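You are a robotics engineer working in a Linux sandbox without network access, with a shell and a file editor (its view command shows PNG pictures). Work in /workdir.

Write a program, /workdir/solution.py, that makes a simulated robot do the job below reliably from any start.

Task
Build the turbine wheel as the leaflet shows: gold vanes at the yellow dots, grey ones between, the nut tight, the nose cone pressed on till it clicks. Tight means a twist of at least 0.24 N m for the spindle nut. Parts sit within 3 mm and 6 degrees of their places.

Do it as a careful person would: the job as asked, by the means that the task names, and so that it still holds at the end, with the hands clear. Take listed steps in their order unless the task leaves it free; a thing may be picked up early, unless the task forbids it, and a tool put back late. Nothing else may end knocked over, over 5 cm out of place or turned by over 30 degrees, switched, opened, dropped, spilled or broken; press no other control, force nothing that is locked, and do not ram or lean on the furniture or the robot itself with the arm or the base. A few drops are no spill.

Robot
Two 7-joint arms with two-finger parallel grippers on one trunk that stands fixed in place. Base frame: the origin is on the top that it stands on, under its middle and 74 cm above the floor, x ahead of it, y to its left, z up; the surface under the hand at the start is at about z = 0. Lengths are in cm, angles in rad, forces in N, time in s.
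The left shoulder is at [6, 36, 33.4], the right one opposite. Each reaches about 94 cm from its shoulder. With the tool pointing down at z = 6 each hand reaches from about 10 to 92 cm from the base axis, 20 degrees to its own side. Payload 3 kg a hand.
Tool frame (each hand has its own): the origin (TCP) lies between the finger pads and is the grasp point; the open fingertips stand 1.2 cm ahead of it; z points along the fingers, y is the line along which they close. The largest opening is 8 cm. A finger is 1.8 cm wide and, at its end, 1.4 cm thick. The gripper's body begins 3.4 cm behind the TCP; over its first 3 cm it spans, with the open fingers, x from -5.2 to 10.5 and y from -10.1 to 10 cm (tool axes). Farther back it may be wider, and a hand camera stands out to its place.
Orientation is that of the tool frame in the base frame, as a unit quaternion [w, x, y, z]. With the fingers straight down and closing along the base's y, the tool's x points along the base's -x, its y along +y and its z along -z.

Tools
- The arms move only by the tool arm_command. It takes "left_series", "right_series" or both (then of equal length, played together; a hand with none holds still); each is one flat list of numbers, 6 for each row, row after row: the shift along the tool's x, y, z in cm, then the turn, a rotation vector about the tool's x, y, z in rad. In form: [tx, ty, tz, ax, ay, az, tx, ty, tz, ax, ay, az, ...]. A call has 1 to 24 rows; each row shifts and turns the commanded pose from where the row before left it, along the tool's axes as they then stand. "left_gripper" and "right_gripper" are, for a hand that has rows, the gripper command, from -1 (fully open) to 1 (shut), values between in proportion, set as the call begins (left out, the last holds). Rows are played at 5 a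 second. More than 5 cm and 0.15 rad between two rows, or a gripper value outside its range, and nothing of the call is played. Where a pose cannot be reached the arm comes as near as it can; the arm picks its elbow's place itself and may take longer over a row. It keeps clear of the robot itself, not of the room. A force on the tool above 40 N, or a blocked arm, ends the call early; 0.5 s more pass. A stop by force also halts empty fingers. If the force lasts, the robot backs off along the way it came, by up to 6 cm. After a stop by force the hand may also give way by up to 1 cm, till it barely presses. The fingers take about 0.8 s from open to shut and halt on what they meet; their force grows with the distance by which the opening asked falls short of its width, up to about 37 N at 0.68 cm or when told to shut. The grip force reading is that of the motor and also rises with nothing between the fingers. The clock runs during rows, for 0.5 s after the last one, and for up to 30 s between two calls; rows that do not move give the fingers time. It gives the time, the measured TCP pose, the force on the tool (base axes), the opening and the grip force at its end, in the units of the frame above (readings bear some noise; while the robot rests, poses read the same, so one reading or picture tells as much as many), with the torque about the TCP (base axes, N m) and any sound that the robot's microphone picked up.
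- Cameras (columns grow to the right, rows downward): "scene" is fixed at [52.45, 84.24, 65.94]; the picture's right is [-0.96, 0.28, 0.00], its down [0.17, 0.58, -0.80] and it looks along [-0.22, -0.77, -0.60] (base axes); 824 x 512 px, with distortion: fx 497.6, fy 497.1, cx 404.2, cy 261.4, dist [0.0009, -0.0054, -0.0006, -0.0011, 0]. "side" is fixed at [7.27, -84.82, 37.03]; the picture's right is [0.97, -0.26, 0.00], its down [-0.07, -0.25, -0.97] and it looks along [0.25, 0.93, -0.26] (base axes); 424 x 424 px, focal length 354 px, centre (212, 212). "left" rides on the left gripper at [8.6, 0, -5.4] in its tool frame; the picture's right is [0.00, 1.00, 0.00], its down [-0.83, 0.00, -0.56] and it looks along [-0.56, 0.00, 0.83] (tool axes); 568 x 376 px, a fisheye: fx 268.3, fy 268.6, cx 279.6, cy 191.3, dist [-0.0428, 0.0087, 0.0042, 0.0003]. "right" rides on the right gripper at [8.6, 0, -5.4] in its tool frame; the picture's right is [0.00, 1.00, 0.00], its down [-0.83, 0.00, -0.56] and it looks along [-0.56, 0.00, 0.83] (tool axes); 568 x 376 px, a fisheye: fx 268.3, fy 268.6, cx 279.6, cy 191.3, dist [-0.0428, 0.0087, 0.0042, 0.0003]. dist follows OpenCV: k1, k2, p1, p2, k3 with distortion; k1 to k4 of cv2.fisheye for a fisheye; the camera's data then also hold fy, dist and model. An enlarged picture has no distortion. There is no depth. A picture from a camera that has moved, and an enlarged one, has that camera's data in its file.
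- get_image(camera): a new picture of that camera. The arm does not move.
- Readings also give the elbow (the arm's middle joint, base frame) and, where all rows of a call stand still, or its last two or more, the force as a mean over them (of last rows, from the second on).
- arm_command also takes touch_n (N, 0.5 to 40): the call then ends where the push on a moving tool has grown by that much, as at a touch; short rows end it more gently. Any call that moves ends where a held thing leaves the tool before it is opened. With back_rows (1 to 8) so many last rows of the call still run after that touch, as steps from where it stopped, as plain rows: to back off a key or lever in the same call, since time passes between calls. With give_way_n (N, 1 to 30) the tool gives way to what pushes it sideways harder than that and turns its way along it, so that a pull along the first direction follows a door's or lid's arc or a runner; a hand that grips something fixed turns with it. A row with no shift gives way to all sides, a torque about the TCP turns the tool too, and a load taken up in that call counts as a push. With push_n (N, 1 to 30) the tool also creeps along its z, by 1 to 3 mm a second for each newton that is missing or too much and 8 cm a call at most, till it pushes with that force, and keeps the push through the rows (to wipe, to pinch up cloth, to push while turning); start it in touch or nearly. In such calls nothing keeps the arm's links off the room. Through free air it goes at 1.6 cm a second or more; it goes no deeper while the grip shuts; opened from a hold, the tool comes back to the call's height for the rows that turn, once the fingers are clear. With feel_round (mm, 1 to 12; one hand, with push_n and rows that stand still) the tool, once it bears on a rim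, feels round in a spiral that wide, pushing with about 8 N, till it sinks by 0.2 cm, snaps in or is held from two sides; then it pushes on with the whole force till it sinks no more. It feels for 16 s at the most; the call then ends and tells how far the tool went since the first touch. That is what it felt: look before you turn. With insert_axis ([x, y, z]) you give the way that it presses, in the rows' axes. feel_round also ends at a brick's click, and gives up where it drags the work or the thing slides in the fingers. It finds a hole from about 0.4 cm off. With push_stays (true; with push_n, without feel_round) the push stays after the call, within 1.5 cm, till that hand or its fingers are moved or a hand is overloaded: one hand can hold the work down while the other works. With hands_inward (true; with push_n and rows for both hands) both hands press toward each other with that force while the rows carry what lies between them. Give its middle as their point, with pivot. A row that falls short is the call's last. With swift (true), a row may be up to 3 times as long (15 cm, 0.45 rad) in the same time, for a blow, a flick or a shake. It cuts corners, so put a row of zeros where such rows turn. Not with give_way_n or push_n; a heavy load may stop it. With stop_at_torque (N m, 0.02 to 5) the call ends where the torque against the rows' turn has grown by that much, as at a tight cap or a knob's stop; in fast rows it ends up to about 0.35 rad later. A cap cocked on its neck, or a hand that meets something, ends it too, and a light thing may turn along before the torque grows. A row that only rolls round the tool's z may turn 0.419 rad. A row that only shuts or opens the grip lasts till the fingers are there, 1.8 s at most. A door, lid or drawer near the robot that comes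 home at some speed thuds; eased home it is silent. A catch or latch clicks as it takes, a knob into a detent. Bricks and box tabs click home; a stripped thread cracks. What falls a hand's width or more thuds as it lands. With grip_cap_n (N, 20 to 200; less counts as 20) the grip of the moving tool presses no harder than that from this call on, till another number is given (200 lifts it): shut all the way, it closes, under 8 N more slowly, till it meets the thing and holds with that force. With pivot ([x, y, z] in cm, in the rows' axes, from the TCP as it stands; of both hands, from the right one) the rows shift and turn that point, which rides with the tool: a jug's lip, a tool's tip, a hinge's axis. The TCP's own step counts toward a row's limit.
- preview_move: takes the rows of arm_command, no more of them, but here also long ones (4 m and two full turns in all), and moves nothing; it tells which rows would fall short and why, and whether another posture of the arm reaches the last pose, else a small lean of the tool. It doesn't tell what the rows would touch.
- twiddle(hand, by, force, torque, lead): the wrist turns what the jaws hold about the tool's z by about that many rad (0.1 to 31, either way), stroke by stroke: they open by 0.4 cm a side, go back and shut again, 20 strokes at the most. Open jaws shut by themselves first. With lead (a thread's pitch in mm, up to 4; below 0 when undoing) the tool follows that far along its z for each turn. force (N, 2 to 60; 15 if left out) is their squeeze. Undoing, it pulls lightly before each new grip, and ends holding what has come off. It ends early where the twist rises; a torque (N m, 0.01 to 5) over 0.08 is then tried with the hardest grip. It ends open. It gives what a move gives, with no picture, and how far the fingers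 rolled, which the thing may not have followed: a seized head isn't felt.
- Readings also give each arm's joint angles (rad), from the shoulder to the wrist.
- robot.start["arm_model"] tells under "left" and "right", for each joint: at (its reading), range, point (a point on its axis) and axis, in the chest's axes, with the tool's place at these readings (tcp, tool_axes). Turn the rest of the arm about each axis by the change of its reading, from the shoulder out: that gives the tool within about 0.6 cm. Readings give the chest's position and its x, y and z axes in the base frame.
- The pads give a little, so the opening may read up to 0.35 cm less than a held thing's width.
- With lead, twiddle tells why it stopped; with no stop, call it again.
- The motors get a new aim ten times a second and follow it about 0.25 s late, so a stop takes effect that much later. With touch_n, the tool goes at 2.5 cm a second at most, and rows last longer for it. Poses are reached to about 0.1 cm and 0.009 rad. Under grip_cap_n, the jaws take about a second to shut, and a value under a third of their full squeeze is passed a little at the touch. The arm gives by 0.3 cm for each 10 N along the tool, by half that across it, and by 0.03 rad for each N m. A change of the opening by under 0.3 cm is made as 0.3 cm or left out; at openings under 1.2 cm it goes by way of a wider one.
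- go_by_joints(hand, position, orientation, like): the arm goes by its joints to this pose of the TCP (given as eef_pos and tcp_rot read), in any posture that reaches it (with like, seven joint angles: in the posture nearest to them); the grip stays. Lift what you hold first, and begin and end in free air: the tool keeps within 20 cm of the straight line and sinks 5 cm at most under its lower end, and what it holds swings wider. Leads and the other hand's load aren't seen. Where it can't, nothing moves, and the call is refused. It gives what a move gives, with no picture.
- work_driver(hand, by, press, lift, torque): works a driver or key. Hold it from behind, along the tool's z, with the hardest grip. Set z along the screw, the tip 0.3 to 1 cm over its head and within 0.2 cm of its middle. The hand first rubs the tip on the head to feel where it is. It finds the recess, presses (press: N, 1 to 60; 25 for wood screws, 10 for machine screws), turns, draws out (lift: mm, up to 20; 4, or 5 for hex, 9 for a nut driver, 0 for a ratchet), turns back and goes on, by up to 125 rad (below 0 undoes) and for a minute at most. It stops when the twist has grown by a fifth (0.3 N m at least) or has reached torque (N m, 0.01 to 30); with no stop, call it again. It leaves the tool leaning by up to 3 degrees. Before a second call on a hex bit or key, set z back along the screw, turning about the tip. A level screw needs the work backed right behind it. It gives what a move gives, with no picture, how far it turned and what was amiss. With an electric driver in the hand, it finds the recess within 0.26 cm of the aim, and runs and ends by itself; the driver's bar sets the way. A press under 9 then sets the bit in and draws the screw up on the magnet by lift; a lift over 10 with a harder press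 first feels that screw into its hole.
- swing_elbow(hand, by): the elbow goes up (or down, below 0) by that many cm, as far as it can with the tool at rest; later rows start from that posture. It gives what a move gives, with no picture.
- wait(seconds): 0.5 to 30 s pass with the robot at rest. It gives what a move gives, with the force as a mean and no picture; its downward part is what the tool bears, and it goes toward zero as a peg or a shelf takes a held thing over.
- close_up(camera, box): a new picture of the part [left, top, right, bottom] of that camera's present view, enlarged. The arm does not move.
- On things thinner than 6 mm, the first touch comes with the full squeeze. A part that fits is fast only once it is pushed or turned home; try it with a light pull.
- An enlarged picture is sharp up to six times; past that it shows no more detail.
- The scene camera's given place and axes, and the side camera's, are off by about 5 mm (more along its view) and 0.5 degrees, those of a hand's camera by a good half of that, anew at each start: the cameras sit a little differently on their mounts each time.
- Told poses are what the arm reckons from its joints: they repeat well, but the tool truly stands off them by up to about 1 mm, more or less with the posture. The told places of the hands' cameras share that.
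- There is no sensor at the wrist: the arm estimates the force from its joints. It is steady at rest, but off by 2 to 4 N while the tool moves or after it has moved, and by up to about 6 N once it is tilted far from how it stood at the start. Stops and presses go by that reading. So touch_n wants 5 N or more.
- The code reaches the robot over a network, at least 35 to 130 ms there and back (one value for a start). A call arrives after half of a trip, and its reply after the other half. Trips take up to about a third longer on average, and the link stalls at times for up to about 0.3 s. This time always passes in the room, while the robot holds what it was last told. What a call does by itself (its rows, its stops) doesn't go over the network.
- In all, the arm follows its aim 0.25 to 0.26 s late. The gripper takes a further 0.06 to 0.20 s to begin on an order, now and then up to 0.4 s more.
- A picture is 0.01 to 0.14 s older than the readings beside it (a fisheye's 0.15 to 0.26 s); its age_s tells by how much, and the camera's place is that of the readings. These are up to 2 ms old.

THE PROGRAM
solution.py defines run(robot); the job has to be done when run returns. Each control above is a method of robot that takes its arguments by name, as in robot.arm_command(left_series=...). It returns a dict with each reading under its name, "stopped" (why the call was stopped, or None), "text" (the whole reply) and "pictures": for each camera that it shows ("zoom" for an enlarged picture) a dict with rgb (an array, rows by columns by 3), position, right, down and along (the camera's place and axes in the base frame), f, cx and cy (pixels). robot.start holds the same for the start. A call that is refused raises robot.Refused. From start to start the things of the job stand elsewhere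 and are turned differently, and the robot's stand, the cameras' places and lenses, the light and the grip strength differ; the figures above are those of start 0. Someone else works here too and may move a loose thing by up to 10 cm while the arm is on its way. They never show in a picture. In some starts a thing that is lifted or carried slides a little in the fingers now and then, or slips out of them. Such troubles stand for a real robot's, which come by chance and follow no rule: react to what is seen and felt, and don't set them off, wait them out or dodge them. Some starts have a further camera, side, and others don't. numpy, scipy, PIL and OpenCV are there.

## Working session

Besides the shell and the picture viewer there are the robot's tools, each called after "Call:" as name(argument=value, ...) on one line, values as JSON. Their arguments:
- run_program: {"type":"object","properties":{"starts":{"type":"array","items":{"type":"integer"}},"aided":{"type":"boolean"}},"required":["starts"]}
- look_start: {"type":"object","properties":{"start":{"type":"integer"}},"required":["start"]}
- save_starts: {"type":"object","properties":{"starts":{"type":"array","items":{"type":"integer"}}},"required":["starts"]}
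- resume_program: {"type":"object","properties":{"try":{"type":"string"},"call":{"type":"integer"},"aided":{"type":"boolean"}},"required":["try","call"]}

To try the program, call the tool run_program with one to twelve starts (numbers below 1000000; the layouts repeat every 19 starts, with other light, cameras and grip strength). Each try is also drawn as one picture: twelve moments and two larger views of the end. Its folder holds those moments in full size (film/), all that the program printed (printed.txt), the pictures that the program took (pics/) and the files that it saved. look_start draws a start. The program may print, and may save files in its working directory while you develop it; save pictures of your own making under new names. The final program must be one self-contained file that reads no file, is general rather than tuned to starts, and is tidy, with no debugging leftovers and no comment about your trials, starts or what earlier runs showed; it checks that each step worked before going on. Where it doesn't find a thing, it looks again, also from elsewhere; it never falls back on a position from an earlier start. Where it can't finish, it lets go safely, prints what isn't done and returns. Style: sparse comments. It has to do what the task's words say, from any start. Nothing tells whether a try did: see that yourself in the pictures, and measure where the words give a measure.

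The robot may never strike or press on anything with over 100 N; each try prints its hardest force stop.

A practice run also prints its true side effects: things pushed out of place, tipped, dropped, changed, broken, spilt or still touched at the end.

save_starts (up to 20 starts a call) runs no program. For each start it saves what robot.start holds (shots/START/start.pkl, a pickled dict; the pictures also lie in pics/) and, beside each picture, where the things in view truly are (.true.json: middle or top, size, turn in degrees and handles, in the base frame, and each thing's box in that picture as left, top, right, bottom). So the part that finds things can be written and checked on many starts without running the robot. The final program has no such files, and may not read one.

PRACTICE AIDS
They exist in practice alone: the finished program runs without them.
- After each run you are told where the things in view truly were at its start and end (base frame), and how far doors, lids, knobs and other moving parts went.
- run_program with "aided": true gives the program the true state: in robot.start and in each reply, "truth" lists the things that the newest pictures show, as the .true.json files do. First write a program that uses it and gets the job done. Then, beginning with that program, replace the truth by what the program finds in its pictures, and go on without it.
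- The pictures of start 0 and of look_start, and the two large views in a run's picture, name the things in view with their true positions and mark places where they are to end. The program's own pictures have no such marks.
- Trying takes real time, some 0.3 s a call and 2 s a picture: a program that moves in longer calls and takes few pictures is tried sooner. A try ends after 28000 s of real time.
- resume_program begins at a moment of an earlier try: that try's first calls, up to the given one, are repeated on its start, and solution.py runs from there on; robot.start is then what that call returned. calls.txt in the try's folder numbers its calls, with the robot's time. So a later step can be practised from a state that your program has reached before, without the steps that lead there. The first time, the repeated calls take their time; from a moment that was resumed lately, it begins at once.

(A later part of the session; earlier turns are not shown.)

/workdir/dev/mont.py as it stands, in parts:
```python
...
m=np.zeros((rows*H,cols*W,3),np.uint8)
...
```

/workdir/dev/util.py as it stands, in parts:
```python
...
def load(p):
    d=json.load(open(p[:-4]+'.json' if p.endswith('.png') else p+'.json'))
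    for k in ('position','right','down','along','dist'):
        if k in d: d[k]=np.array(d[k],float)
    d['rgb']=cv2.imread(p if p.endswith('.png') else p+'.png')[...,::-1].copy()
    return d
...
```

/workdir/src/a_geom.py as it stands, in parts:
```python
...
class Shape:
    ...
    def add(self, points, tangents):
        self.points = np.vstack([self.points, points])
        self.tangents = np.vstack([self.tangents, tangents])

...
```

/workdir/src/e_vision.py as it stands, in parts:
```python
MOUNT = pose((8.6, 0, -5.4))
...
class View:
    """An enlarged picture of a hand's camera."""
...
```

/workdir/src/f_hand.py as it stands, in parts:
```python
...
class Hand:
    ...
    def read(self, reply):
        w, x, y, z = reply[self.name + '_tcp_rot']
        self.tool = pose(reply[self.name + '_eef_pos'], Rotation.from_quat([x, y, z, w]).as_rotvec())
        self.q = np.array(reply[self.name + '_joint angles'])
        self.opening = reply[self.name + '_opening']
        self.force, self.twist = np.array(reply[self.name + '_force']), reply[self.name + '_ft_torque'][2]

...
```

Call:
run_program(starts=[0,3,7,8,11,13])

```text
start 0: the program ran to its end; ended at 72 s after 45 calls; force stops 0; side effects: none; picture: runs/022_start0/film.png
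truly, at the start (base frame, cm): brass sleeve middle [45.7, 44.4, 0.8], turned -49.0 degrees; turbine disc middle [47.7, 18.6, 2.1], turned 90.0 degrees; gold turbine vane middle [23.7, 4.4, 1.1], turned 67.0 degrees; grey turbine vane middle [24.1, 18.2, 1.1], turned 117.0 degrees; gold turbine vane middle [30.2, 15.6, 1.1], turned 81.0 degrees; grey turbine vane middle [36.1, 14.3, 1.1], turned 101.0 degrees; gold turbine vane middle [35.0, 28.6, 1.1], turned 54.0 degrees; grey turbine vane middle [11.5, 15.5, 1.1], turned 126.0 degrees; gold turbine vane middle [18.1, -10.5, 1.1], turned -117.0 degrees; grey turbine vane middle [25.9, -5.8, 1.1], turned -109.0 degrees; gold turbine vane middle [47.4, -5.1, 1.1], turned -127.0 degrees; grey turbine vane middle [33.4, -13.5, 1.1], turned -56.0 degrees; gold turbine vane middle [30.4, -24.6, 1.1], turned -128.0 degrees; grey turbine vane middle [37.2, -29.1, 1.1], turned -86.0 degrees; cover plate middle [47.4, -20.4, 1.0], turned -8.0 degrees; thick washer middle [13.0, -18.9, 0.5], turned -145.0 degrees
truly, at the end (base frame, cm): brass sleeve middle [45.7, 44.4, 0.8], turned -49.0 degrees; turbine disc middle [47.7, 18.6, 2.1], turned 90.0 degrees; gold turbine vane middle [23.7, 4.4, 1.1], turned 67.0 degrees; grey turbine vane middle [24.1, 18.2, 1.1], turned 117.0 degrees; gold turbine vane middle [30.2, 15.6, 1.1], turned 81.0 degrees; grey turbine vane middle [36.1, 14.3, 1.1], turned 101.0 degrees; gold turbine vane middle [35.0, 28.6, 1.1], turned 54.0 degrees; grey turbine vane middle [11.5, 15.5, 1.1], turned 126.0 degrees; gold turbine vane middle [18.1, -10.5, 1.1], turned -117.0 degrees; grey turbine vane middle [25.9, -5.8, 1.1], turned -109.0 degrees; gold turbine vane middle [47.4, -5.1, 1.1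], turned -127.0 degrees; grey turbine vane middle [33.4, -13.5, 1.1], turned -56.0 degrees; gold turbine vane middle [30.4, -24.6, 1.1], turned -128.0 degrees; grey turbine vane middle [37.2, -29.1, 1.1], turned -86.0 degrees; cover plate middle [47.4, -20.4, 1.0], turned -8.0 degrees; thick washer middle [13.0, -18.9, 0.5], turned -145.0 degrees
(42, 0) right 0.38 0.44 [ 0.73  0.28 -0.01  1.53  0.08  1.7   0.2 ] [-0.02  0.    0.02 -0.   -0.    0.    0.  ] t 0.11 0.09
(42, 30) right 0.38 0.42 [0.85 0.85 0.08 0.7  0.31 1.65 1.45] [ 0.02  0.   -0.05 -0.01  0.04  0.01 -0.01] t 0.09 0.03
(16, 22) right 0.38 0.45 [1.07 0.22 0.13 1.67 0.33 1.41 1.12] [-0.04 -0.    0.05  0.01 -0.01 -0.01  0.  ] t 0.12 0.02
(36, 58) left 0.38 0.42 [-0.61 -0.14  0.    2.06 -0.03  1.6  -0.08] [-0.01  0.    0.01  0.    0.   -0.   -0.  ] t 0.06 0.14
(12, 56) left 0.38 0.29 [-1.17 -0.67 -0.02  2.53 -0.06  1.66 -0.13] [ 0.03 -0.   -0.03  0.   -0.01 -0.    0.02] t 0.06 0.02
(42, -30) left 0.38 0.57 [ 1.05  0.22  0.02  1.78 -0.02  0.76 -3.1 ] [-0.06 -0.    0.06  0.   -0.02 -0.    0.01] t 0.07 0.24
(16, -22) left 0.38 0.6 [1.07 0.22 0.13 1.67 0.33 1.41 1.12] [ 0.02 -0.   -0.02  0.    0.    0.   -0.01] t 0.11 0.02
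(36, -56) right 0.38 0.42 [-0.43 -0.23 -0.    2.16 -0.16  1.55 -0.4 ] [ 0.  0. -0. -0.  0.  0.  0.] t 0.07 0.09
(12, -56) right 0.38 0.29 [-1.   -0.74  0.01  2.58 -0.16  1.64 -0.45] [ 0.03  0.   -0.03  0.   -0.01  0.    0.02] t 0.06 0.02
(16, 0) right 0.38 0.43 [ 1.25 -0.14 -0.01  2.07  0.07  1.59  0.17] [-0.08 -0.    0.07  0.01  0.01 -0.01 -0.01] t 0.1 0.03
(568, 568, 3) 414.3 356.1 366.2
-20 is not a number from 0 to 568
grip 27.9

start 3: the program ran to its end; ended at 60 s after 44 calls; force stops 0; side effects: none; picture: runs/022_start3/film.png
truly, at the start (base frame, cm): brass sleeve middle [55.8, 30.4, 0.8], turned 151.0 degrees; turbine disc middle [48.8, 18.0, 2.1], turned -106.0 degrees; gold turbine vane middle [21.9, 5.0, 1.1], turned 54.0 degrees; grey turbine vane middle [29.5, 8.7, 1.1], turned 85.0 degrees; gold turbine vane middle [31.8, 25.9, 1.1], turned 80.0 degrees; grey turbine vane middle [35.5, 13.8, 1.1], turned -72.0 degrees; gold turbine vane middle [38.0, 27.5, 1.1], turned 92.0 degrees; grey turbine vane middle [25.8, 21.3, 1.1], turned 106.0 degrees; gold turbine vane middle [31.6, -14.0, 1.1], turned -75.0 degrees; grey turbine vane middle [16.3, -11.9, 1.1], turned -109.0 degrees; gold turbine vane middle [37.1, -13.6, 1.1], turned -83.0 degrees; grey turbine vane middle [32.2, -23.2, 1.1], turned -85.0 degrees; gold turbine vane middle [22.8, -21.3, 1.1], turned 85.0 degrees; grey turbine vane middle [38.3, -22.6, 1.1], turned -100.0 degrees; cover plate middle [49.9, -11.2, 1.0], turned -9.0 degrees; thick washer middle [26.4, -33.7, 0.5], turned 42.0 degrees
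truly, at the end (base frame, cm): brass sleeve middle [55.8, 30.4, 0.8], turned 151.0 degrees; turbine disc middle [48.8, 18.0, 2.1], turned -106.0 degrees; gold turbine vane middle [21.9, 5.0, 1.1], turned 54.0 degrees; grey turbine vane middle [29.5, 8.7, 1.1], turned 85.0 degrees; gold turbine vane middle [31.8, 25.9, 1.1], turned 80.0 degrees; grey turbine vane middle [35.5, 13.8, 1.1], turned -72.0 degrees; gold turbine vane middle [38.0, 27.5, 1.1], turned 92.0 degrees; grey turbine vane middle [25.8, 21.3, 1.1], turned 106.0 degrees; gold turbine vane middle [31.6, -14.0, 1.1], turned -75.0 degrees; grey turbine vane middle [16.3, -11.9, 1.1], turned -109.0 degrees; gold turbine vane middle [37.1, -13.6, 1.1], turned -83.0 degrees; grey turbine vane middle [32.2, -23.2, 1.1], turned -85.0 degrees; gold turbine vane middle [22.8, -21.3, 1.1], turned 85.0 degrees; grey turbine vane middle [38.3, -22.6, 1.1], turned -100.0 degrees; cover plate middle [49.9, -11.2, 1.0], turned -9.0 degrees; thick washer middle [26.4, -33.7, 0.5], turned 42.0 degrees
(42, 0) left 0.38 0.45 [ 0.73  0.28 -0.    1.53  0.08  1.7   0.2 ] [-0.01 -0.    0.01  0.   -0.   -0.01  0.  ] t 0.09 0.09
(42, 30) left 0.38 0.17 [ 0.02 -0.16  0.09  2.09  0.06  1.59  0.1 ] [ 0.   -0.    0.    0.    0.   -0.   -0.01] t 0.1 0.08
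(16, 22) left 0.38 0.26 [ 0.75 -0.81  0.01  2.62  0.09  1.71  0.22] [-0.02 -0.    0.02  0.    0.01  0.   -0.01] t 0.12 0.02
(36, 58) left 0.38 0.26 [-0.6  -0.14 -0.    2.06 -0.03  1.6  -0.08] [ 0.03 -0.   -0.03  0.   -0.   -0.    0.  ] t 0.06 0.02
(12, 56) left 0.38 0.29 [-1.17 -0.66 -0.02  2.53 -0.06  1.66 -0.13] [ 0.03 -0.   -0.03 -0.   -0.01  0.01  0.02] t 0.07 0.03
(42, -30) left 0.38 0.57 [ 1.05  0.22  0.02  1.78 -0.02  0.76 -3.1 ] [-0.07  0.    0.07 -0.   -0.03  0.01  0.02] t 0.1 0.31
(16, -22) left 0.38 0.41 [ 1.45 -0.24  0.02  2.33 -0.23  0.72 -2.58] [-0.03  0.    0.03 -0.    0.01  0.   -0.01] t 0.12 0.13
(36, -56) right 0.38 0.42 [-0.43 -0.23  0.    2.16 -0.15  1.55 -0.4 ] [ 0. -0. -0.  0. -0. -0.  0.] t 0.07 0.12
(12, -56) right 0.38 0.29 [-1.   -0.74  0.01  2.58 -0.16  1.64 -0.45] [ 0.03  0.   -0.02 -0.   -0.01  0.01  0.02] t 0.06 0.02
(16, 0) right 0.38 0.43 [ 1.25 -0.14 -0.01  2.07  0.07  1.59  0.17] [-0.04  0.    0.04  0.    0.    0.    0.  ] t 0.11 0.03
(568, 568, 3) 414.3 356.1 366.2
-20 is not a number from 0 to 568
grip 25.5

start 7: the program ran to its end; ended at 64 s after 43 calls; force stops 0; side effects: none; picture: runs/022_start7/film.png
truly, at the start (base frame, cm): brass sleeve middle [8.5, 11.2, 0.8], turned 64.0 degrees; turbine disc middle [46.8, 32.9, 2.1], turned 13.0 degrees; gold turbine vane middle [11.6, 18.8, 1.1], turned 96.0 degrees; grey turbine vane middle [16.1, 12.7, 1.1], turned 89.0 degrees; gold turbine vane middle [19.6, 26.8, 1.1], turned 74.0 degrees; grey turbine vane middle [23.7, 12.9, 1.1], turned 60.0 degrees; gold turbine vane middle [30.8, 24.0, 1.1], turned 74.0 degrees; grey turbine vane middle [3.4, 22.9, 1.1], turned 132.0 degrees; gold turbine vane middle [21.9, -11.0, 1.1], turned -76.0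 degrees; grey turbine vane middle [10.6, -15.1, 1.1], turned -73.0 degrees; gold turbine vane middle [39.5, -16.4, 1.1], turned -71.0 degrees; grey turbine vane middle [21.1, -24.9, 1.1], turned -89.0 degrees; gold turbine vane middle [4.3, -13.0, 1.1], turned -71.0 degrees; grey turbine vane middle [32.1, -13.6, 1.1], turned -55.0 degrees; cover plate middle [12.1, -1.2, 1.0], turned 170.0 degrees; thick washer middle [23.6, -42.2, 0.5], turned 122.0 degrees
truly, at the end (base frame, cm): brass sleeve middle [8.5, 11.2, 0.8], turned 64.0 degrees; turbine disc middle [46.8, 32.9, 2.1], turned 13.0 degrees; gold turbine vane middle [11.6, 18.8, 1.1], turned 96.0 degrees; grey turbine vane middle [16.1, 12.7, 1.1], turned 89.0 degrees; gold turbine vane middle [19.6, 26.8, 1.1], turned 74.0 degrees; grey turbine vane middle [23.7, 12.9, 1.1], turned 60.0 degrees; gold turbine vane middle [30.8, 24.0, 1.1], turned 74.0 degrees; grey turbine vane middle [3.4, 22.9, 1.1], turned 132.0 degrees; gold turbine vane middle [21.9, -11.0, 1.1], turned -76.0 degrees; grey turbine vane middle [10.6, -15.1, 1.1], turned -73.0 degrees; gold turbine vane middle [39.5, -16.4, 1.1], turned -71.0 degrees; grey turbine vane middle [21.1, -24.9, 1.1], turned -89.0 degrees; gold turbine vane middle [4.3, -13.0, 1.1], turned -71.0 degrees; grey turbine vane middle [32.1, -13.6, 1.1], turned -55.0 degrees; cover plate middle [12.1, -1.2, 1.0], turned 170.0 degrees; thick washer middle [23.6, -42.2, 0.5], turned 122.0 degrees
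(42, 0) left 0.38 0.44 [ 0.73  0.28 -0.01  1.53  0.08  1.7   0.2 ] [-0.01  0.    0.02 -0.   -0.    0.    0.  ] t 0.1 0.03
(42, 30) left 0.38 0.17 [ 0.02 -0.17  0.09  2.09  0.06  1.59  0.1 ] [ 0.02  0.   -0.02 -0.    0.   -0.   -0.  ] t 0.09 0.08
(16, 22) left 0.38 0.25 [ 0.75 -0.81  0.01  2.62  0.09  1.71  0.22] [-0.02  0.    0.02 -0.    0.01 -0.   -0.01] t 0.13 0.03
(36, 58) left 0.38 0.26 [-0.6  -0.14 -0.    2.07 -0.03  1.6  -0.08] [ 0.06 -0.   -0.05  0.   -0.01 -0.    0.01] t 0.08 0.02
(12, 56) left 0.38 0.29 [-1.17 -0.67 -0.02  2.53 -0.06  1.66 -0.13] [ 0.04 -0.   -0.03  0.   -0.01 -0.    0.02] t 0.05 0.02
(42, -30) left 0.38 0.57 [ 1.06  0.22  0.02  1.78 -0.02  0.76 -3.1 ] [-0.05  0.    0.05 -0.   -0.02  0.    0.01] t 0.08 0.22
(16, -22) left 0.38 0.6 [1.07 0.22 0.13 1.67 0.33 1.41 1.12] [ 0.04 -0.   -0.04  0.    0.01  0.   -0.01] t 0.13 0.03
(36, -56) right 0.38 0.42 [-0.43 -0.23  0.    2.16 -0.16  1.55 -0.4 ] [ 0.    0.   -0.   -0.   -0.    0.    0.01] t 0.06 0.23
(12, -56) right 0.38 0.29 [-1.   -0.74  0.01  2.58 -0.16  1.64 -0.45] [ 0.03 -0.   -0.03  0.   -0.01 -0.    0.02] t 0.06 0.02
(16, 0) right 0.38 0.42 [ 1.24 -0.14 -0.01  2.07  0.07  1.59  0.17] [-0.06  0.    0.05 -0.    0.01  0.   -0.01] t 0.09 0.03
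(568, 568, 3) 414.3 356.1 366.2
-20 is not a number from 0 to 568
grip 27.9

start 8: the program ran to its end; ended at 63 s after 44 calls; force stops 0; side effects: none; picture: runs/022_start8/film.png
truly, at the start (base frame, cm): brass sleeve middle [11.0, 22.7, 0.8], turned -62.0 degrees; turbine disc middle [45.3, 30.7, 2.1], turned -123.0 degrees; gold turbine vane middle [14.0, 2.1, 1.1], turned -35.0 degrees; grey turbine vane middle [39.1, 6.7, 1.1], turned 69.0 degrees; gold turbine vane middle [13.3, 10.2, 1.1], turned 72.0 degrees; grey turbine vane middle [21.0, 12.2, 1.1], turned 55.0 degrees; gold turbine vane middle [46.8, 16.6, 1.1], turned -9.0 degrees; grey turbine vane middle [25.8, 19.8, 1.1], turned 99.0 degrees; gold turbine vane middle [26.0, -20.2, 1.1], turned -72.0 degrees; grey turbine vane middle [18.9, -14.8, 1.1], turned -66.0 degrees; gold turbine vane middle [40.5, -14.5, 1.1], turned -77.0 degrees; grey turbine vane middle [25.7, -28.2, 1.1], turned -114.0 degrees; gold turbine vane middle [33.3, -18.5, 1.1], turned -133.0 degrees; grey turbine vane middle [31.6, -27.0, 1.1], turned -85.0 degrees; cover plate middle [42.0, -30.1, 1.0], turned -14.0 degrees; thick washer middle [24.1, -48.6, 0.5], turned 120.0 degrees
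truly, at the end (base frame, cm): brass sleeve middle [11.0, 22.7, 0.8], turned -62.0 degrees; turbine disc middle [45.3, 30.7, 2.1], turned -123.0 degrees; gold turbine vane middle [14.0, 2.1, 1.1], turned -35.0 degrees; grey turbine vane middle [39.1, 6.7, 1.1], turned 69.0 degrees; gold turbine vane middle [13.3, 10.2, 1.1], turned 72.0 degrees; grey turbine vane middle [21.0, 12.2, 1.1], turned 55.0 degrees; gold turbine vane middle [46.8, 16.6, 1.1], turned -9.0 degrees; grey turbine vane middle [25.8, 19.8, 1.1], turned 99.0 degrees; gold turbine vane middle [26.0, -20.2, 1.1], turned -72.0 degrees; grey turbine vane middle [18.9, -14.8, 1.1], turned -66.0 degrees; gold turbine vane middle [40.5, -14.5, 1.1], turned -77.0 degrees; grey turbine vane middle [25.7, -28.2, 1.1], turned -114.0 degrees; gold turbine vane middle [33.3, -18.5, 1.1], turned -133.0 degrees; grey turbine vane middle [31.6, -27.0, 1.1], turned -85.0 degrees; cover plate middle [42.0, -30.1, 1.0], turned -14.0 degrees; thick washer middle [24.1, -48.6, 0.5], turned 120.0 degrees
(42, 0) left 0.38 0.44 [0.6  0.18 0.03 1.68 0.21 1.59 0.6 ] [-0.02 -0.    0.02  0.01 -0.   -0.01  0.  ] t 0.09 0.03
(42, 30) left 0.38 0.15 [ 0.01 -0.23 -0.02  2.17  0.18  1.54  0.47] [-0.05  0.    0.05 -0.    0.01  0.01 -0.01] t 0.07 0.08
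(16, 22) left 0.38 0.24 [ 0.53 -0.92 -0.    2.68  0.19  1.71  0.52] [-0.  0. -0. -0.  0.  0.  0.] t 0.12 0.03
(36, 58) left 0.38 0.27 [-0.61 -0.14  0.    2.07 -0.03  1.6  -0.08] [ 0.04 -0.   -0.03  0.   -0.   -0.    0.01] t 0.07 0.03
(12, 56) left 0.38 0.29 [-1.17 -0.67 -0.01  2.53 -0.06  1.66 -0.13] [ 0.04  0.   -0.03 -0.   -0.01 -0.    0.02] t 0.05 0.03
(42, -30) left 0.38 0.57 [ 1.06  0.22  0.02  1.78 -0.02  0.76 -3.1 ] [-0.1  -0.    0.1  -0.   -0.04  0.    0.02] t 0.08 0.23
(16, -22) left 0.38 0.6 [1.07 0.22 0.13 1.67 0.33 1.41 1.12] [ 0.05 -0.   -0.06 -0.    0.01  0.01 -0.01] t 0.12 0.03
(36, -56) right 0.38 0.42 [-0.43 -0.23 -0.    2.16 -0.16  1.55 -0.4 ] [ 0.01 -0.   -0.01  0.   -0.   -0.    0.  ] t 0.07 0.19
(12, -56) right 0.38 0.29 [-1.   -0.74  0.01  2.58 -0.16  1.64 -0.45] [ 0.03 -0.   -0.02  0.   -0.01  0.    0.02] t 0.06 0.02
(16, 0) right 0.38 0.43 [ 1.25 -0.14 -0.02  2.07  0.07  1.59  0.17] [-0.05  0.    0.05 -0.    0.01  0.   -0.  ] t 0.09 0.03
(568, 568, 3) 414.3 356.1 366.2
-20 is not a number from 0 to 568
grip 32.5

start 11: the program ran to its end; ended at 67 s after 44 calls; force stops 0; side effects: none; picture: runs/022_start11/film.png
truly, at the start (base frame, cm): brass sleeve middle [13.5, 60.5, 0.8], turned -127.0 degrees; turbine disc middle [51.0, 57.0, 2.1], turned -130.0 degrees; gold turbine vane middle [18.5, 40.7, 1.1], turned 110.0 degrees; grey turbine vane middle [38.9, 33.9, 1.1], turned 117.0 degrees; gold turbine vane middle [25.1, 52.6, 1.1], turned -126.0 degrees; grey turbine vane middle [22.8, 29.6, 1.1], turned 75.0 degrees; gold turbine vane middle [41.3, 42.5, 1.1], turned 104.0 degrees; grey turbine vane middle [10.3, 46.6, 1.1], turned 130.0 degrees; gold turbine vane middle [26.7, 15.1, 1.1], turned -115.0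 degrees; grey turbine vane middle [21.4, 6.6, 1.1], turned -86.0 degrees; gold turbine vane middle [42.8, 9.9, 1.1], turned -70.0 degrees; grey turbine vane middle [27.5, -3.3, 1.1], turned -101.0 degrees; gold turbine vane middle [16.2, -1.5, 1.1], turned -129.0 degrees; grey turbine vane middle [34.6, 4.1, 1.1], turned -109.0 degrees; cover plate middle [48.0, -6.4, 1.0], turned 36.0 degrees; thick washer middle [9.1, -6.5, 0.5], turned 86.0 degrees
truly, at the end (base frame, cm): brass sleeve middle [13.5, 60.5, 0.8], turned -127.0 degrees; turbine disc middle [51.0, 57.0, 2.1], turned -130.0 degrees; gold turbine vane middle [18.5, 40.7, 1.1], turned 110.0 degrees; grey turbine vane middle [38.9, 33.9, 1.1], turned 117.0 degrees; gold turbine vane middle [25.1, 52.6, 1.1], turned -126.0 degrees; grey turbine vane middle [22.8, 29.6, 1.1], turned 75.0 degrees; gold turbine vane middle [41.3, 42.5, 1.1], turned 104.0 degrees; grey turbine vane middle [10.3, 46.6, 1.1], turned 130.0 degrees; gold turbine vane middle [26.7, 15.1, 1.1], turned -115.0 degrees; grey turbine vane middle [21.4, 6.6, 1.1], turned -86.0 degrees; gold turbine vane middle [42.8, 9.9, 1.1], turned -70.0 degrees; grey turbine vane middle [27.5, -3.3, 1.1], turned -101.0 degrees; gold turbine vane middle [16.2, -1.5, 1.1], turned -129.0 degrees; grey turbine vane middle [34.6, 4.1, 1.1], turned -109.0 degrees; cover plate middle [48.0, -6.4, 1.0], turned 36.0 degrees; thick washer middle [9.1, -6.5, 0.5], turned 86.0 degrees
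(42, 0) right 0.38 0.41 [ 0.73  0.28 -0.    1.53  0.08  1.7   0.2 ] [-0.02 -0.    0.03  0.   -0.01 -0.    0.  ] t 0.11 0.03
(42, 30) right 0.38 0.42 [0.85 0.85 0.09 0.7  0.31 1.65 1.45] [ 0.02 -0.02 -0.05  0.03  0.04 -0.01 -0.01] t 0.09 0.02
(16, 22) right 0.38 0.45 [1.07 0.22 0.14 1.67 0.33 1.41 1.12] [-0.04  0.    0.04  0.   -0.01 -0.    0.01] t 0.13 0.02
(36, 58) left 0.38 0.42 [-0.61 -0.14  0.    2.06 -0.03  1.6  -0.08] [ 0.01 -0.   -0.01  0.   -0.   -0.    0.01] t 0.06 0.2
(12, 56) left 0.38 0.29 [-1.17 -0.67 -0.01  2.53 -0.06  1.66 -0.13] [ 0.04  0.   -0.03 -0.   -0.01  0.    0.02] t 0.06 0.03
(42, -30) left 0.38 0.57 [ 1.05  0.22  0.02  1.78 -0.02  0.76 -3.1 ] [-0.05 -0.    0.06  0.   -0.02 -0.    0.01] t 0.09 0.24
(16, -22) left 0.38 0.6 [1.07 0.22 0.13 1.67 0.33 1.41 1.12] [ 0.09 -0.01 -0.1   0.    0.02  0.   -0.01] t 0.12 0.03
(36, -56) right 0.38 0.42 [-0.43 -0.23 -0.    2.16 -0.16  1.55 -0.4 ] [ 0.  0. -0. -0. -0.  0.  0.] t 0.07 0.09
(12, -56) right 0.38 0.29 [-1.   -0.74  0.01  2.58 -0.16  1.64 -0.45] [ 0.04  0.   -0.03 -0.   -0.01  0.01  0.02] t 0.06 0.02
(16, 0) right 0.38 0.43 [ 1.25 -0.14 -0.02  2.07  0.07  1.59  0.17] [-0.04  0.    0.04  0.    0.01  0.   -0.  ] t 0.11 0.03
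(568, 568, 3) 414.3 356.1 366.2
-20 is not a number from 0 to 568
grip 24.2

start 13: the program ran to its end; ended at 75 s after 47 calls; force stops 0; side effects: none; picture: runs/022_start13/film.png
truly, at the start (base frame, cm): brass sleeve middle [39.7, 12.7, 0.8], turned -29.0 degrees; turbine disc middle [52.7, 37.5, 2.1], turned 115.0 degrees; gold turbine vane middle [10.9, 17.9, 1.1], turned 115.0 degrees; grey turbine vane middle [24.9, 15.9, 1.1], turned 112.0 degrees; gold turbine vane middle [25.0, 27.5, 1.1], turned 76.0 degrees; grey turbine vane middle [36.6, 23.3, 1.1], turned 80.0 degrees; gold turbine vane middle [31.9, 31.5, 1.1], turned 111.0 degrees; grey turbine vane middle [19.8, 34.6, 1.1], turned 92.0 degrees; gold turbine vane middle [15.0, -3.9, 1.1], turned -179.0 degrees; grey turbine vane middle [22.3, -11.0, 1.1], turned -55.0 degrees; gold turbine vane middle [39.3, -7.7, 1.1], turned -127.0 degrees; grey turbine vane middle [24.8, -24.7, 1.1], turned -87.0 degrees; gold turbine vane middle [14.4, -15.8, 1.1], turned 179.0 degrees; grey turbine vane middle [30.9, -19.3, 1.1], turned -112.0 degrees; cover plate middle [44.7, -32.6, 1.0], turned -98.0 degrees; thick washer middle [21.7, 2.4, 0.5], turned 38.0 degrees
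truly, at the end (base frame, cm): brass sleeve middle [39.7, 12.7, 0.8], turned -29.0 degrees; turbine disc middle [52.7, 37.5, 2.1], turned 115.0 degrees; gold turbine vane middle [10.9, 17.9, 1.1], turned 115.0 degrees; grey turbine vane middle [24.9, 15.9, 1.1], turned 112.0 degrees; gold turbine vane middle [25.0, 27.5, 1.1], turned 76.0 degrees; grey turbine vane middle [36.6, 23.3, 1.1], turned 80.0 degrees; gold turbine vane middle [31.9, 31.5, 1.1], turned 111.0 degrees; grey turbine vane middle [19.8, 34.6, 1.1], turned 92.0 degrees; gold turbine vane middle [15.0, -3.9, 1.1], turned -179.0 degrees; grey turbine vane middle [22.3, -11.0, 1.1], turned -55.0 degrees; gold turbine vane middle [39.3, -7.7, 1.1], turned -127.0 degrees; grey turbine vane middle [24.8, -24.7, 1.1], turned -87.0 degrees; gold turbine vane middle [14.4, -15.8, 1.1], turned 179.0 degrees; grey turbine vane middle [30.9, -19.3, 1.1], turned -112.0 degrees; cover plate middle [44.7, -32.6, 1.0], turned -98.0 degrees; thick washer middle [21.7, 2.4, 0.5], turned 38.0 degrees
(42, 0) right 0.38 0.44 [ 0.73  0.28 -0.01  1.53  0.08  1.7   0.2 ] [-0.03  0.    0.03 -0.   -0.01  0.    0.01] t 0.11 0.17
(42, 30) right 0.38 0.42 [0.85 0.85 0.09 0.7  0.31 1.65 1.45] [ 0.02  0.   -0.05 -0.01  0.03  0.01 -0.01] t 0.08 0.03
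(16, 22) right 0.38 0.45 [1.07 0.22 0.13 1.67 0.33 1.41 1.12] [-0.04 -0.    0.05  0.   -0.01 -0.01  0.  ] t 0.12 0.02
(36, 58) left 0.38 0.42 [-0.6  -0.14  0.    2.06 -0.03  1.6  -0.08] [ 0.01 -0.   -0.01  0.   -0.   -0.    0.  ] t 0.06 0.13
(12, 56) left 0.38 0.29 [-1.17 -0.66 -0.01  2.53 -0.06  1.66 -0.13] [ 0.03 -0.   -0.03  0.   -0.01  0.    0.02] t 0.06 0.02
(42, -30) left 0.38 0.57 [ 1.05  0.22  0.02  1.78 -0.02  0.76 -3.1 ] [-0.06 -0.    0.06  0.   -0.02 -0.    0.01] t 0.07 0.2
(16, -22) left 0.38 0.6 [1.07 0.22 0.14 1.67 0.33 1.41 1.12] [ 0.03  0.   -0.03 -0.    0.    0.01 -0.  ] t 0.13 0.03
(36, -56) right 0.38 0.42 [-0.43 -0.23  0.    2.16 -0.15  1.55 -0.4 ] [ 0. -0. -0.  0. -0. -0.  0.] t 0.06 0.2
(12, -56) right 0.38 0.29 [-1.   -0.74  0.01  2.58 -0.16  1.64 -0.45] [ 0.03 -0.   -0.03  0.   -0.01  0.    0.02] t 0.05 0.02
(16, 0) right 0.38 0.43 [ 1.25 -0.14 -0.02  2.07  0.07  1.59  0.17] [-0.07 -0.    0.06  0.    0.01  0.   -0.01] t 0.1 0.02
(568, 568, 3) 414.3 356.1 366.2
-20 is not a number from 0 to 568
grip 30.1
```

```bash
cd /workdir && ls -la --time-style=full-iso runs/022_start*/printed.txt && cat dev/fitdev.py dev/util.py dev/mont.py && python3 - <<'E'
import pickle,numpy as np,cv2
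for s in (7,):
    V=pickle.load(open(f'runs/022_start{s}/views.pkl','rb'))
    ims=[cv2.resize(v['rgb'],(400,400),interpolation=cv2.INTER_AREA) for v in V]
    cv2.imwrite('/tmp/m.png',np.vstack([np.hstack(ims[:5]),np.hstack(ims[5:10])])[...,::-1])
E
```

```text
-rw-r--r-- 1 agent agent 1287 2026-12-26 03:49:47.753530118 +0000 runs/022_start0/printed.txt
-rw-r--r-- 1 agent agent 1287 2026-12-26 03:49:21.999065897 +0000 runs/022_start11/printed.txt
-rw-r--r-- 1 agent agent 1285 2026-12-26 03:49:26.958560461 +0000 runs/022_start13/printed.txt
-rw-r--r-- 1 agent agent 1305 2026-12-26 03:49:18.985529067 +0000 runs/022_start3/printed.txt
-rw-r--r-- 1 agent agent 1312 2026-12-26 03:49:16.325528969 +0000 runs/022_start7/printed.txt
-rw-r--r-- 1 agent agent 1292 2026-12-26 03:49:38.807151085 +0000 runs/022_start8/printed.txt
import sys,pickle
exec(open('/workdir/src/a_geom.py').read())
from scipy.optimize import least_squares
np.set_printoptions(precision=3,suppress=True,linewidth=170)
MOUNT=np.eye(4); MOUNT[:3,:3]=np.array([[0,1,0],[-0.8268,0,-0.5625],[-0.5625,0,0.8268]]).T; MOUNT[:3,3]=[8.6,0,-5.4]
def feat(rgb): return cv2.GaussianBlur(np.sqrt(rgb.astype(np.float32)+8)*16,(0,0),1.0)
def proj(c,Q): return np.c_[c['cx']+c['f']*Q[:,0]/Q[:,2],c['cy']+c['f']*Q[:,1]/Q[:,2]]
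def measure(c,img,M,P,T,L):
    u=proj(c,apply(M,P)); t=proj(c,apply(M,P+0.01*T))-u; t/=norm(t)[:,None]; n=np.c_[-t[:,1],t[:,0]]
    s=np.arange(-L-2,L+3); w=np.arange(-3,4,1.5)
    G=u[:,None,None]+s[None,:,None,None]*n[:,None,None]+w[None,None,:,None]*t[:,None,None]
    G=G.astype(np.float32).reshape(len(u),-1,2)
    pr=cv2.remap(img,G[...,0],G[...,1],cv2.INTER_LINEAR).reshape(len(u),len(s),len(w),3).mean(2)
    g=norm(pr[:,2:]-pr[:,:-2])/2
    pk=(g[:,1:-1]>=g[:,2:])&(g[:,1:-1]>g[:,:-2]); d=s[2:-2]
    sc=np.where(pk,g[:,1:-1],0)*np.exp(-0.5*(d/(0.6*L))**2); k=sc.argmax(1); i=np.arange(len(u))
    a,b,cc=g[i,k],g[i,k+1],g[i,k+2]
    off=d[k]+0.5*(a-cc)/np.minimum(a-2*b+cc,-1e-6)
    ok=(sc[i,k]>0)&(b>3)&(u.min(1)>L+4)&(u.max(1)<568-L-4)
    return u+off[:,None]*n,n,ok,np.minimum(b/10,1)
def draw(c,M,shape,name=None,sc=1):
    im=np.ascontiguousarray(c['rgb'][...,::-1]); P,T=shape.visible(inv(M)[:3,3])
    if sc!=1: im=cv2.resize(im,None,fx=sc,fy=sc,interpolation=cv2.INTER_CUBIC)
    for u in proj(c,apply(M,P)):
        u=(u+0.5)*sc-0.5
        cv2.circle(im,(int(u[0]*16),int(u[1]*16)),18,(0,0,255),-1,cv2.LINE_AA,4)
    return im
def told(c):
    T=np.eye(4); T[:3,:3]=np.array([c['right'],c['down'],c['along']]).T; T[:3,:3]=Rotation.from_matrix(T[:3,:3]).as_matrix(); T[:3,3]=c['position']; return T
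def tool(d):
    T=np.eye(4); T[:3,3]=d['pose'][0]; T[:3,:3]=told(d['pic'])[:3,:3]@MOUNT[:3,:3].T; return T
def bundle(views,x0,sig,place,make,Ls=(25,15,8,5,3,3)):
    """x dict; place(x,i)->model-to-camera; make(x,i)->Shape"""
    keys=list(x0); x=np.array([x0[k] for k in keys],float); x00=x.copy(); s=np.array([sig[k] for k in keys],float)
    imgs=[feat(v['rgb']) for v in views]
    X=lambda v: dict(zip(keys,v))
    for L in Ls:
        obs=[]
        for i,c in enumerate(views):
            M=place(X(x),i); sh=make(X(x),i); eye=inv(M)[:3,3]
            P,T=allpts(sh,eye); vis=~sh.hides(P,eye)&np.isfinite(P[:,0])
            tg,n,ok,w=measure(c,imgs[i],M,P[vis],T[vis],L)
            obs.append((np.flatnonzero(vis)[ok],tg[ok],n[ok],w[ok]))
        def res(v,per=False):
            r=[];cache={}
            for i,c in enumerate(views):
                M=place(X(v),i); sh=make(X(v),i,cache); P,_=allpts(sh,inv(M)[:3,3]); idx,tg,n,w=obs[i]
                r.append(((proj(c,apply(M,P[idx]))-tg)*n).sum(1))
            return r if per else np.concatenate(r)
        W=np.concatenate([o[3] for o in obs])
        r0=res(x); J=np.array([(res(x+1e-4*np.eye(len(x))[j])-r0)/1e-4 for j in range(len(x))]).T
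        dx=np.zeros(len(x))
        for it in range(15):
            r=r0+J@dx; w=W/(1+(r/max(0.7,L/5))**2)/4
            H=J.T@(J*w[:,None])+np.diag(1/s**2)
            dx=np.linalg.solve(H,-J.T@(w*r0)-(x-x00)/s**2)
        x=x+dx
    print('median res per view',np.array([np.median(np.abs(r)) for r in res(x,True)]))
    return X(x),X(np.sqrt(np.diag(np.linalg.inv(H))))
def allpts(sh,eye):
    parts=[(sh.points,sh.tangents)]; rho,phi=np.hypot(eye[0],eye[1]),np.arctan2(eye[1],eye[0])
    for r0,z0,r1,z1 in sh.flanks:
        c=(r0+(r1-r0)/(z1-z0)*(eye[2]-z0))/max(rho,1e-6)
        for sg in (1,-1):
            a=phi+sg*np.arccos(np.clip(c,-1,1)); u=np.array([np.cos(a),np.sin(a)])
            p,t=sh.sample([*(r0*u),z0],[*(r1*u),z1]); parts.append((p if abs(c)<1 else p*np.nan,t))
    return np.vstack([p for p,_ in parts]),np.vstack([t for _,t in parts])
class Fixed(Shape):
    "fixed sample counts so that dimensions can be varied"
    def sample(self,a,b):
        a,b=np.array(a,float),np.array(b,float); n=self.n
        return a+np.outer((np.arange(n)+1)/(n+1),b-a),np.tile((b-a)/norm(b-a),(n,1))
    def circle(self,r,z,centre=(0,0),n=60):
        c=polygon(1,n); self.add(np.c_[r*c+centre,np.full(n,z)],np.c_[-c[:,1],c[:,0],np.zeros(n)])
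    def __init__(s,n): Shape.__init__(s,1); s.n=n
def cached(f):
    def g(x,i,cache=None):
        if cache is None: return f(x)
        if 's' not in cache: cache['s']=f(x)
        return cache['s']
    return g
def show(x,e,skip=()): print({k:(round(float(x[k]),3),round(float(e[k]),3)) for k in x if not k.startswith(skip)})
D=pickle.load(open('/workdir/runs/006_start0/views.pkl','rb'))
import json,numpy as np,cv2
def load(p):
    d=json.load(open(p[:-4]+'.json' if p.endswith('.png') else p+'.json'))
    for k in ('position','right','down','along','dist'):
        if k in d: d[k]=np.array(d[k],float)
    d['rgb']=cv2.imread(p if p.endswith('.png') else p+'.png')[...,::-1].copy()
    return d
def ray(pic,u,v):
    x=(u-pic['cx'])/pic['f']; y=(v-pic['cy'])/pic.get('fy',pic['f'])
    return x*pic['right']+y*pic['down']+pic['along']
def back(pic,u,v,z):
    r=ray(pic,u,v); return pic['position']+r*(z-pic['position'][2])/r[2]
def backp(pic,u,v,p0,n):
    r=ray(pic,u,v); n=np.array(n,float); return pic['position']+r*((np.array(p0)-pic['position'])@n)/(r@n)
def ortho(pic,p0,ex,ey,half,res=0.01):
    """resample picture on plane through p0 with axes ex (right), ey (up)"""
    g=np.arange(-half,half+1e-9,res); X,Y=np.meshgrid(g,-g)
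    P=np.array(p0,float)+X[...,None]*np.array(ex,float)+Y[...,None]*np.array(ey,float)
    d=P-pic['position']; z=d@pic['along']
    u=pic['cx']+pic['f']*(d@pic['right'])/z; v=pic['cy']+pic.get('fy',pic['f'])*(d@pic['down'])/z
    return cv2.remap(pic['rgb'],u.astype(np.float32),v.astype(np.float32),cv2.INTER_CUBIC)
def grid(im,half,res,step=1.0):
    im=np.ascontiguousarray(im[...,::-1]); n=im.shape[0]; o=im.copy()
    for t in np.arange(-np.floor(half/step)*step,half+1e-9,step):
        k=int(round((t+half)/res))
        cv2.line(o,(k,0),(k,n),(0,0,255),1); cv2.line(o,(0,k),(n,k),(0,0,255),1)
    im=cv2.addWeighted(im,0.7,o,0.3,0)
    for t in np.arange(-np.floor(half/step)*step,half+1e-9,step):
        k=int(round((t+half)/res))
        cv2.putText(im,f'{t:g}',(k+2,12),0,0.4,(255,255,0),1); cv2.putText(im,f'{-t:g}',(2,k-2),0,0.4,(255,255,0),1)
    return im
import sys,cv2,numpy as np,glob
# mont.py out cols size rot files...
out,cols,size,rot=sys.argv[1],int(sys.argv[2]),int(sys.argv[3]),int(sys.argv[4])
ims=[]
for f in sys.argv[5:]:
    i=cv2.imread(f)
    if rot: i=i[::-1,::-1]
    s=size/max(i.shape[:2]); i=cv2.resize(i,None,fx=s,fy=s,interpolation=cv2.INTER_AREA if s<1 else cv2.INTER_CUBIC)
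    cv2.putText(i,f.split('/')[-1][:-4],(3,14),0,0.45,(0,255,255),1)
    ims.append(i)
H=max(i.shape[0] for i in ims);W=max(i.shape[1] for i in ims)
rows=-(-len(ims)//cols)
m=np.zeros((rows*H,cols*W,3),np.uint8)
for k,i in enumerate(ims): m[k//cols*H:k//cols*H+i.shape[0],k%cols*W:k%cols*W+i.shape[1]]=i
cv2.imwrite(out,m)
```

View /tmp/m.png

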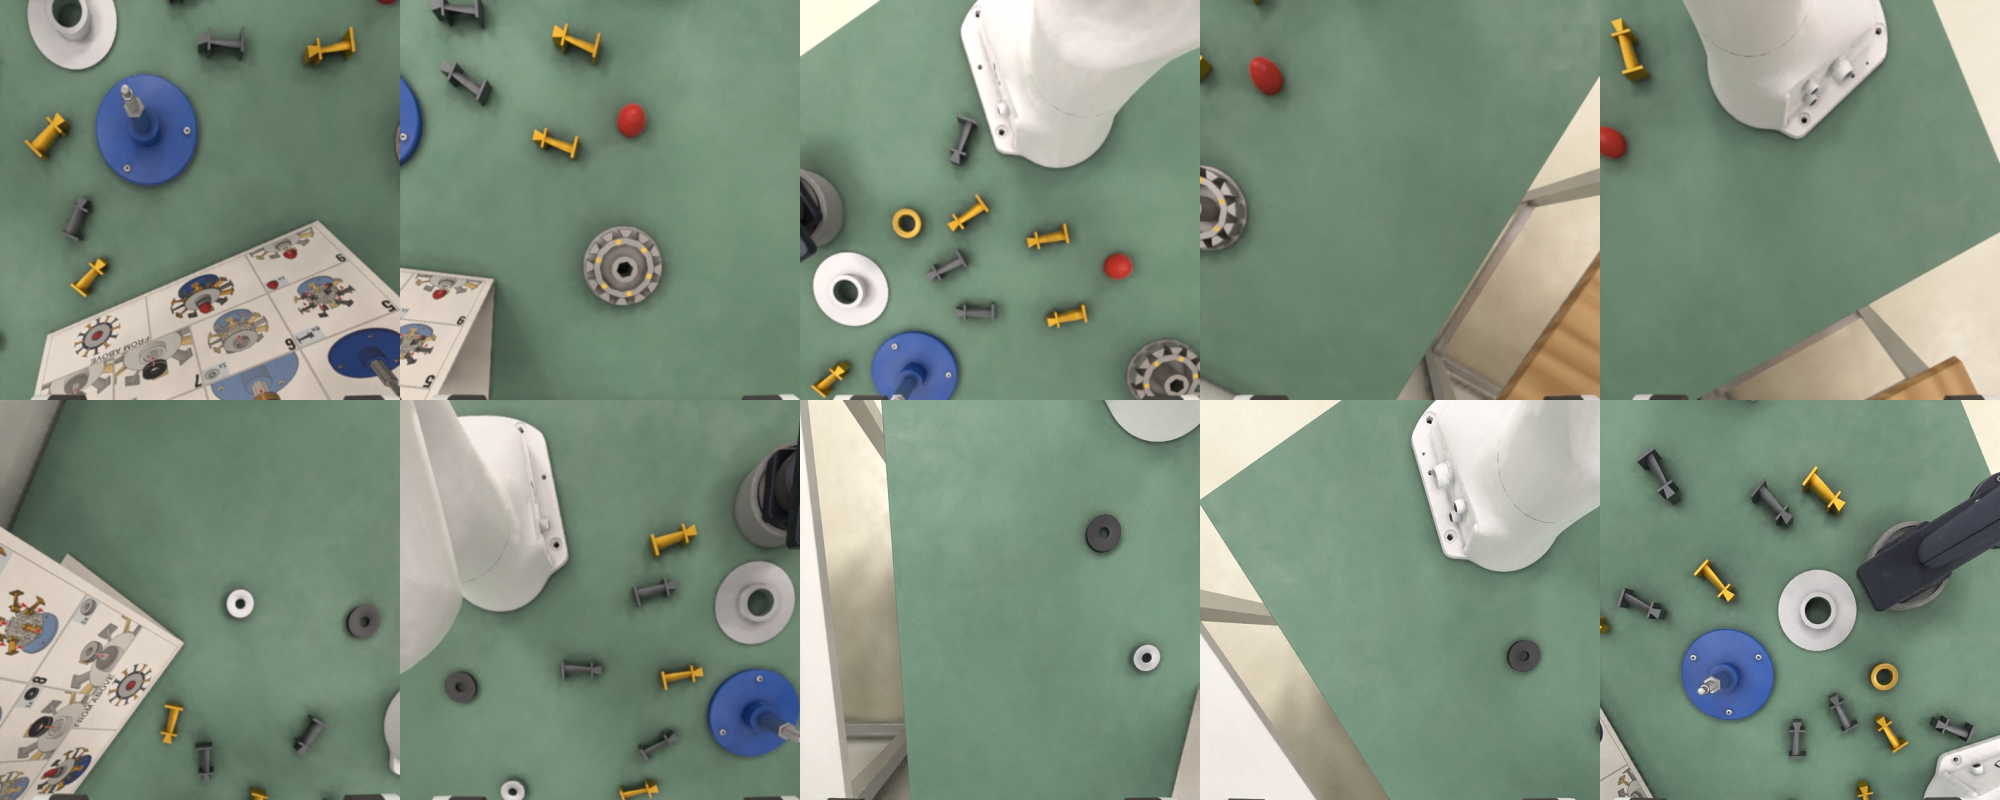

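```bash
cd /workdir && cat > dev/load.py <<'E'
import glob,pickle,re,sys,time,json
for f in sorted(glob.glob('/workdir/src/*.py')): exec(compile(open(f).read(),f,'exec'))
np.set_printoptions(precision=3,suppress=True,linewidth=190)
class FakeHand:
    def __init__(s,name): s.name=name; s.mount=MOUNT; s.table_tint=None; s.load=None
def mkview(d,hand):
    hand.tool=d['tool']; hand.opening=d['opening']; R=d['tool'][:3,:3]@MOUNT[:3,:3]
    return View(dict(rgb=d['rgb'],f=d['f'],cx=d['centre'][0],cy=d['centre'][1],right=R[:,0],down=R[:,1],along=R[:,2]),hand)
def views_of(run):
    hands={n:FakeHand(n) for n in('left','right')}
    D=pickle.load(open(f'/workdir/runs/{run}/views.pkl','rb'))
    return [mkview(d,hands[d['hand']]) for d in D],hands,D
def montage(ims,cols,size,out='/tmp/m.png'):
    ims=[cv2.resize(i,(size,size),interpolation=cv2.INTER_AREA if size<i.shape[0] else cv2.INTER_CUBIC) for i in ims]
    ims+= [ims[0]*0]*(-len(ims)%cols)
    cv2.imwrite(out,np.vstack([np.hstack(ims[i:i+cols]) for i in range(0,len(ims),cols)])[...,::-1])
E
cat > /tmp/c.py <<'E'
exec(open('/workdir/dev/load.py').read())
ims=[]
for s in (0,3,7,8,11,13):
    V,H,D=views_of(f'022_start{s}')
    for hn in ('left','right'):
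        hist=np.zeros((300,300)); col=np.zeros((300,300,3)); T=[]
        for v in V:
            if v.hand.name!=hn: continue
            L=np.log(cv2.GaussianBlur(v.rgb.astype(np.float32),(0,0),1.2)+6)
            c=np.stack([L[...,0]-L[...,1],L[...,2]-L[...,1]],-1).reshape(-1,2)
            g=c[(c.sum(1)<-0.2)&(c[:,0]<-0.1)]
            t=np.median(g,0); T.append(t)
            ij=np.clip(((c-t)*100+[100,180]).astype(int),0,299)
            np.add.at(hist,(ij[:,1],ij[:,0]),1); np.add.at(col,(ij[:,1],ij[:,0]),v.rgb.reshape(-1,3))
        T=np.array(T); print(s,hn,T.mean(0),T.std(0))
        im=(np.clip(np.log1p(hist)/7,0,1)[...,None]*(60+col/np.maximum(hist,1)[...,None])).clip(0,255).astype(np.uint8)
        im[::50,::3]=90; im[::3,::50]=90; im[180,100]=255
        ims.append(im)
montage(ims,6,300)
E
python3 /tmp/c.py; cat shots/0/pics/000_scene.true.json | head -c 700
```

```text
0 left [-0.239 -0.136] [0.003 0.002]
0 right [-0.261 -0.152] [0.004 0.003]
3 left [-0.152 -0.171] [0.004 0.002]
3 right [-0.177 -0.155] [0.004 0.   ]
7 left [-0.189 -0.168] [0.001 0.002]
7 right [-0.203 -0.153] [0.002 0.003]
8 left [-0.228 -0.149] [0.002 0.002]
8 right [-0.249 -0.132] [0.003 0.004]
11 left [-0.24  -0.172] [0.002 0.001]
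11 right [-0.187 -0.198] [0.002 0.002]
13 left [-0.229 -0.204] [0.002 0.002]
13 right [-0.262 -0.174] [0.002 0.002]
{"time_s": 0.0, "things": [{"name": "brass sleeve", "centre": [45.7, 44.4, 0.8], "size": [3.8, 3.8, 1.6], "yaw": -49.0, "tilt": 0, "foot_top_z": [0.0, 1.6], "box": [354, 444, 381, 474]}, {"name": "turbine disc", "centre": [47.7, 18.6, 2.1], "size": [11.2, 11.2, 4.1], "yaw": 90.0, "tilt": 0, "foot_top_z": [0.0, 4.1], "box": [292, 312, 354, 364]}, {"name": "gold turbine vane", "centre": [23.7, 4.4, 1.1], "size": [5.5, 2.6, 2.2], "yaw": 67.0, "tilt": 0, "foot_top_z": [0.0, 2.2], "box": [417, 256, 429, 280]}, {"name": "grey turbine vane", "centre": [24.1, 18.2, 1.1], "size": [5.5, 2.6, 2.2], "yaw": 117.0, "tilt": 0, "foot_top_z": [0.0, 2.2], "box": [432, 298, 460, 324]}, {"name": "gold turbine v
```

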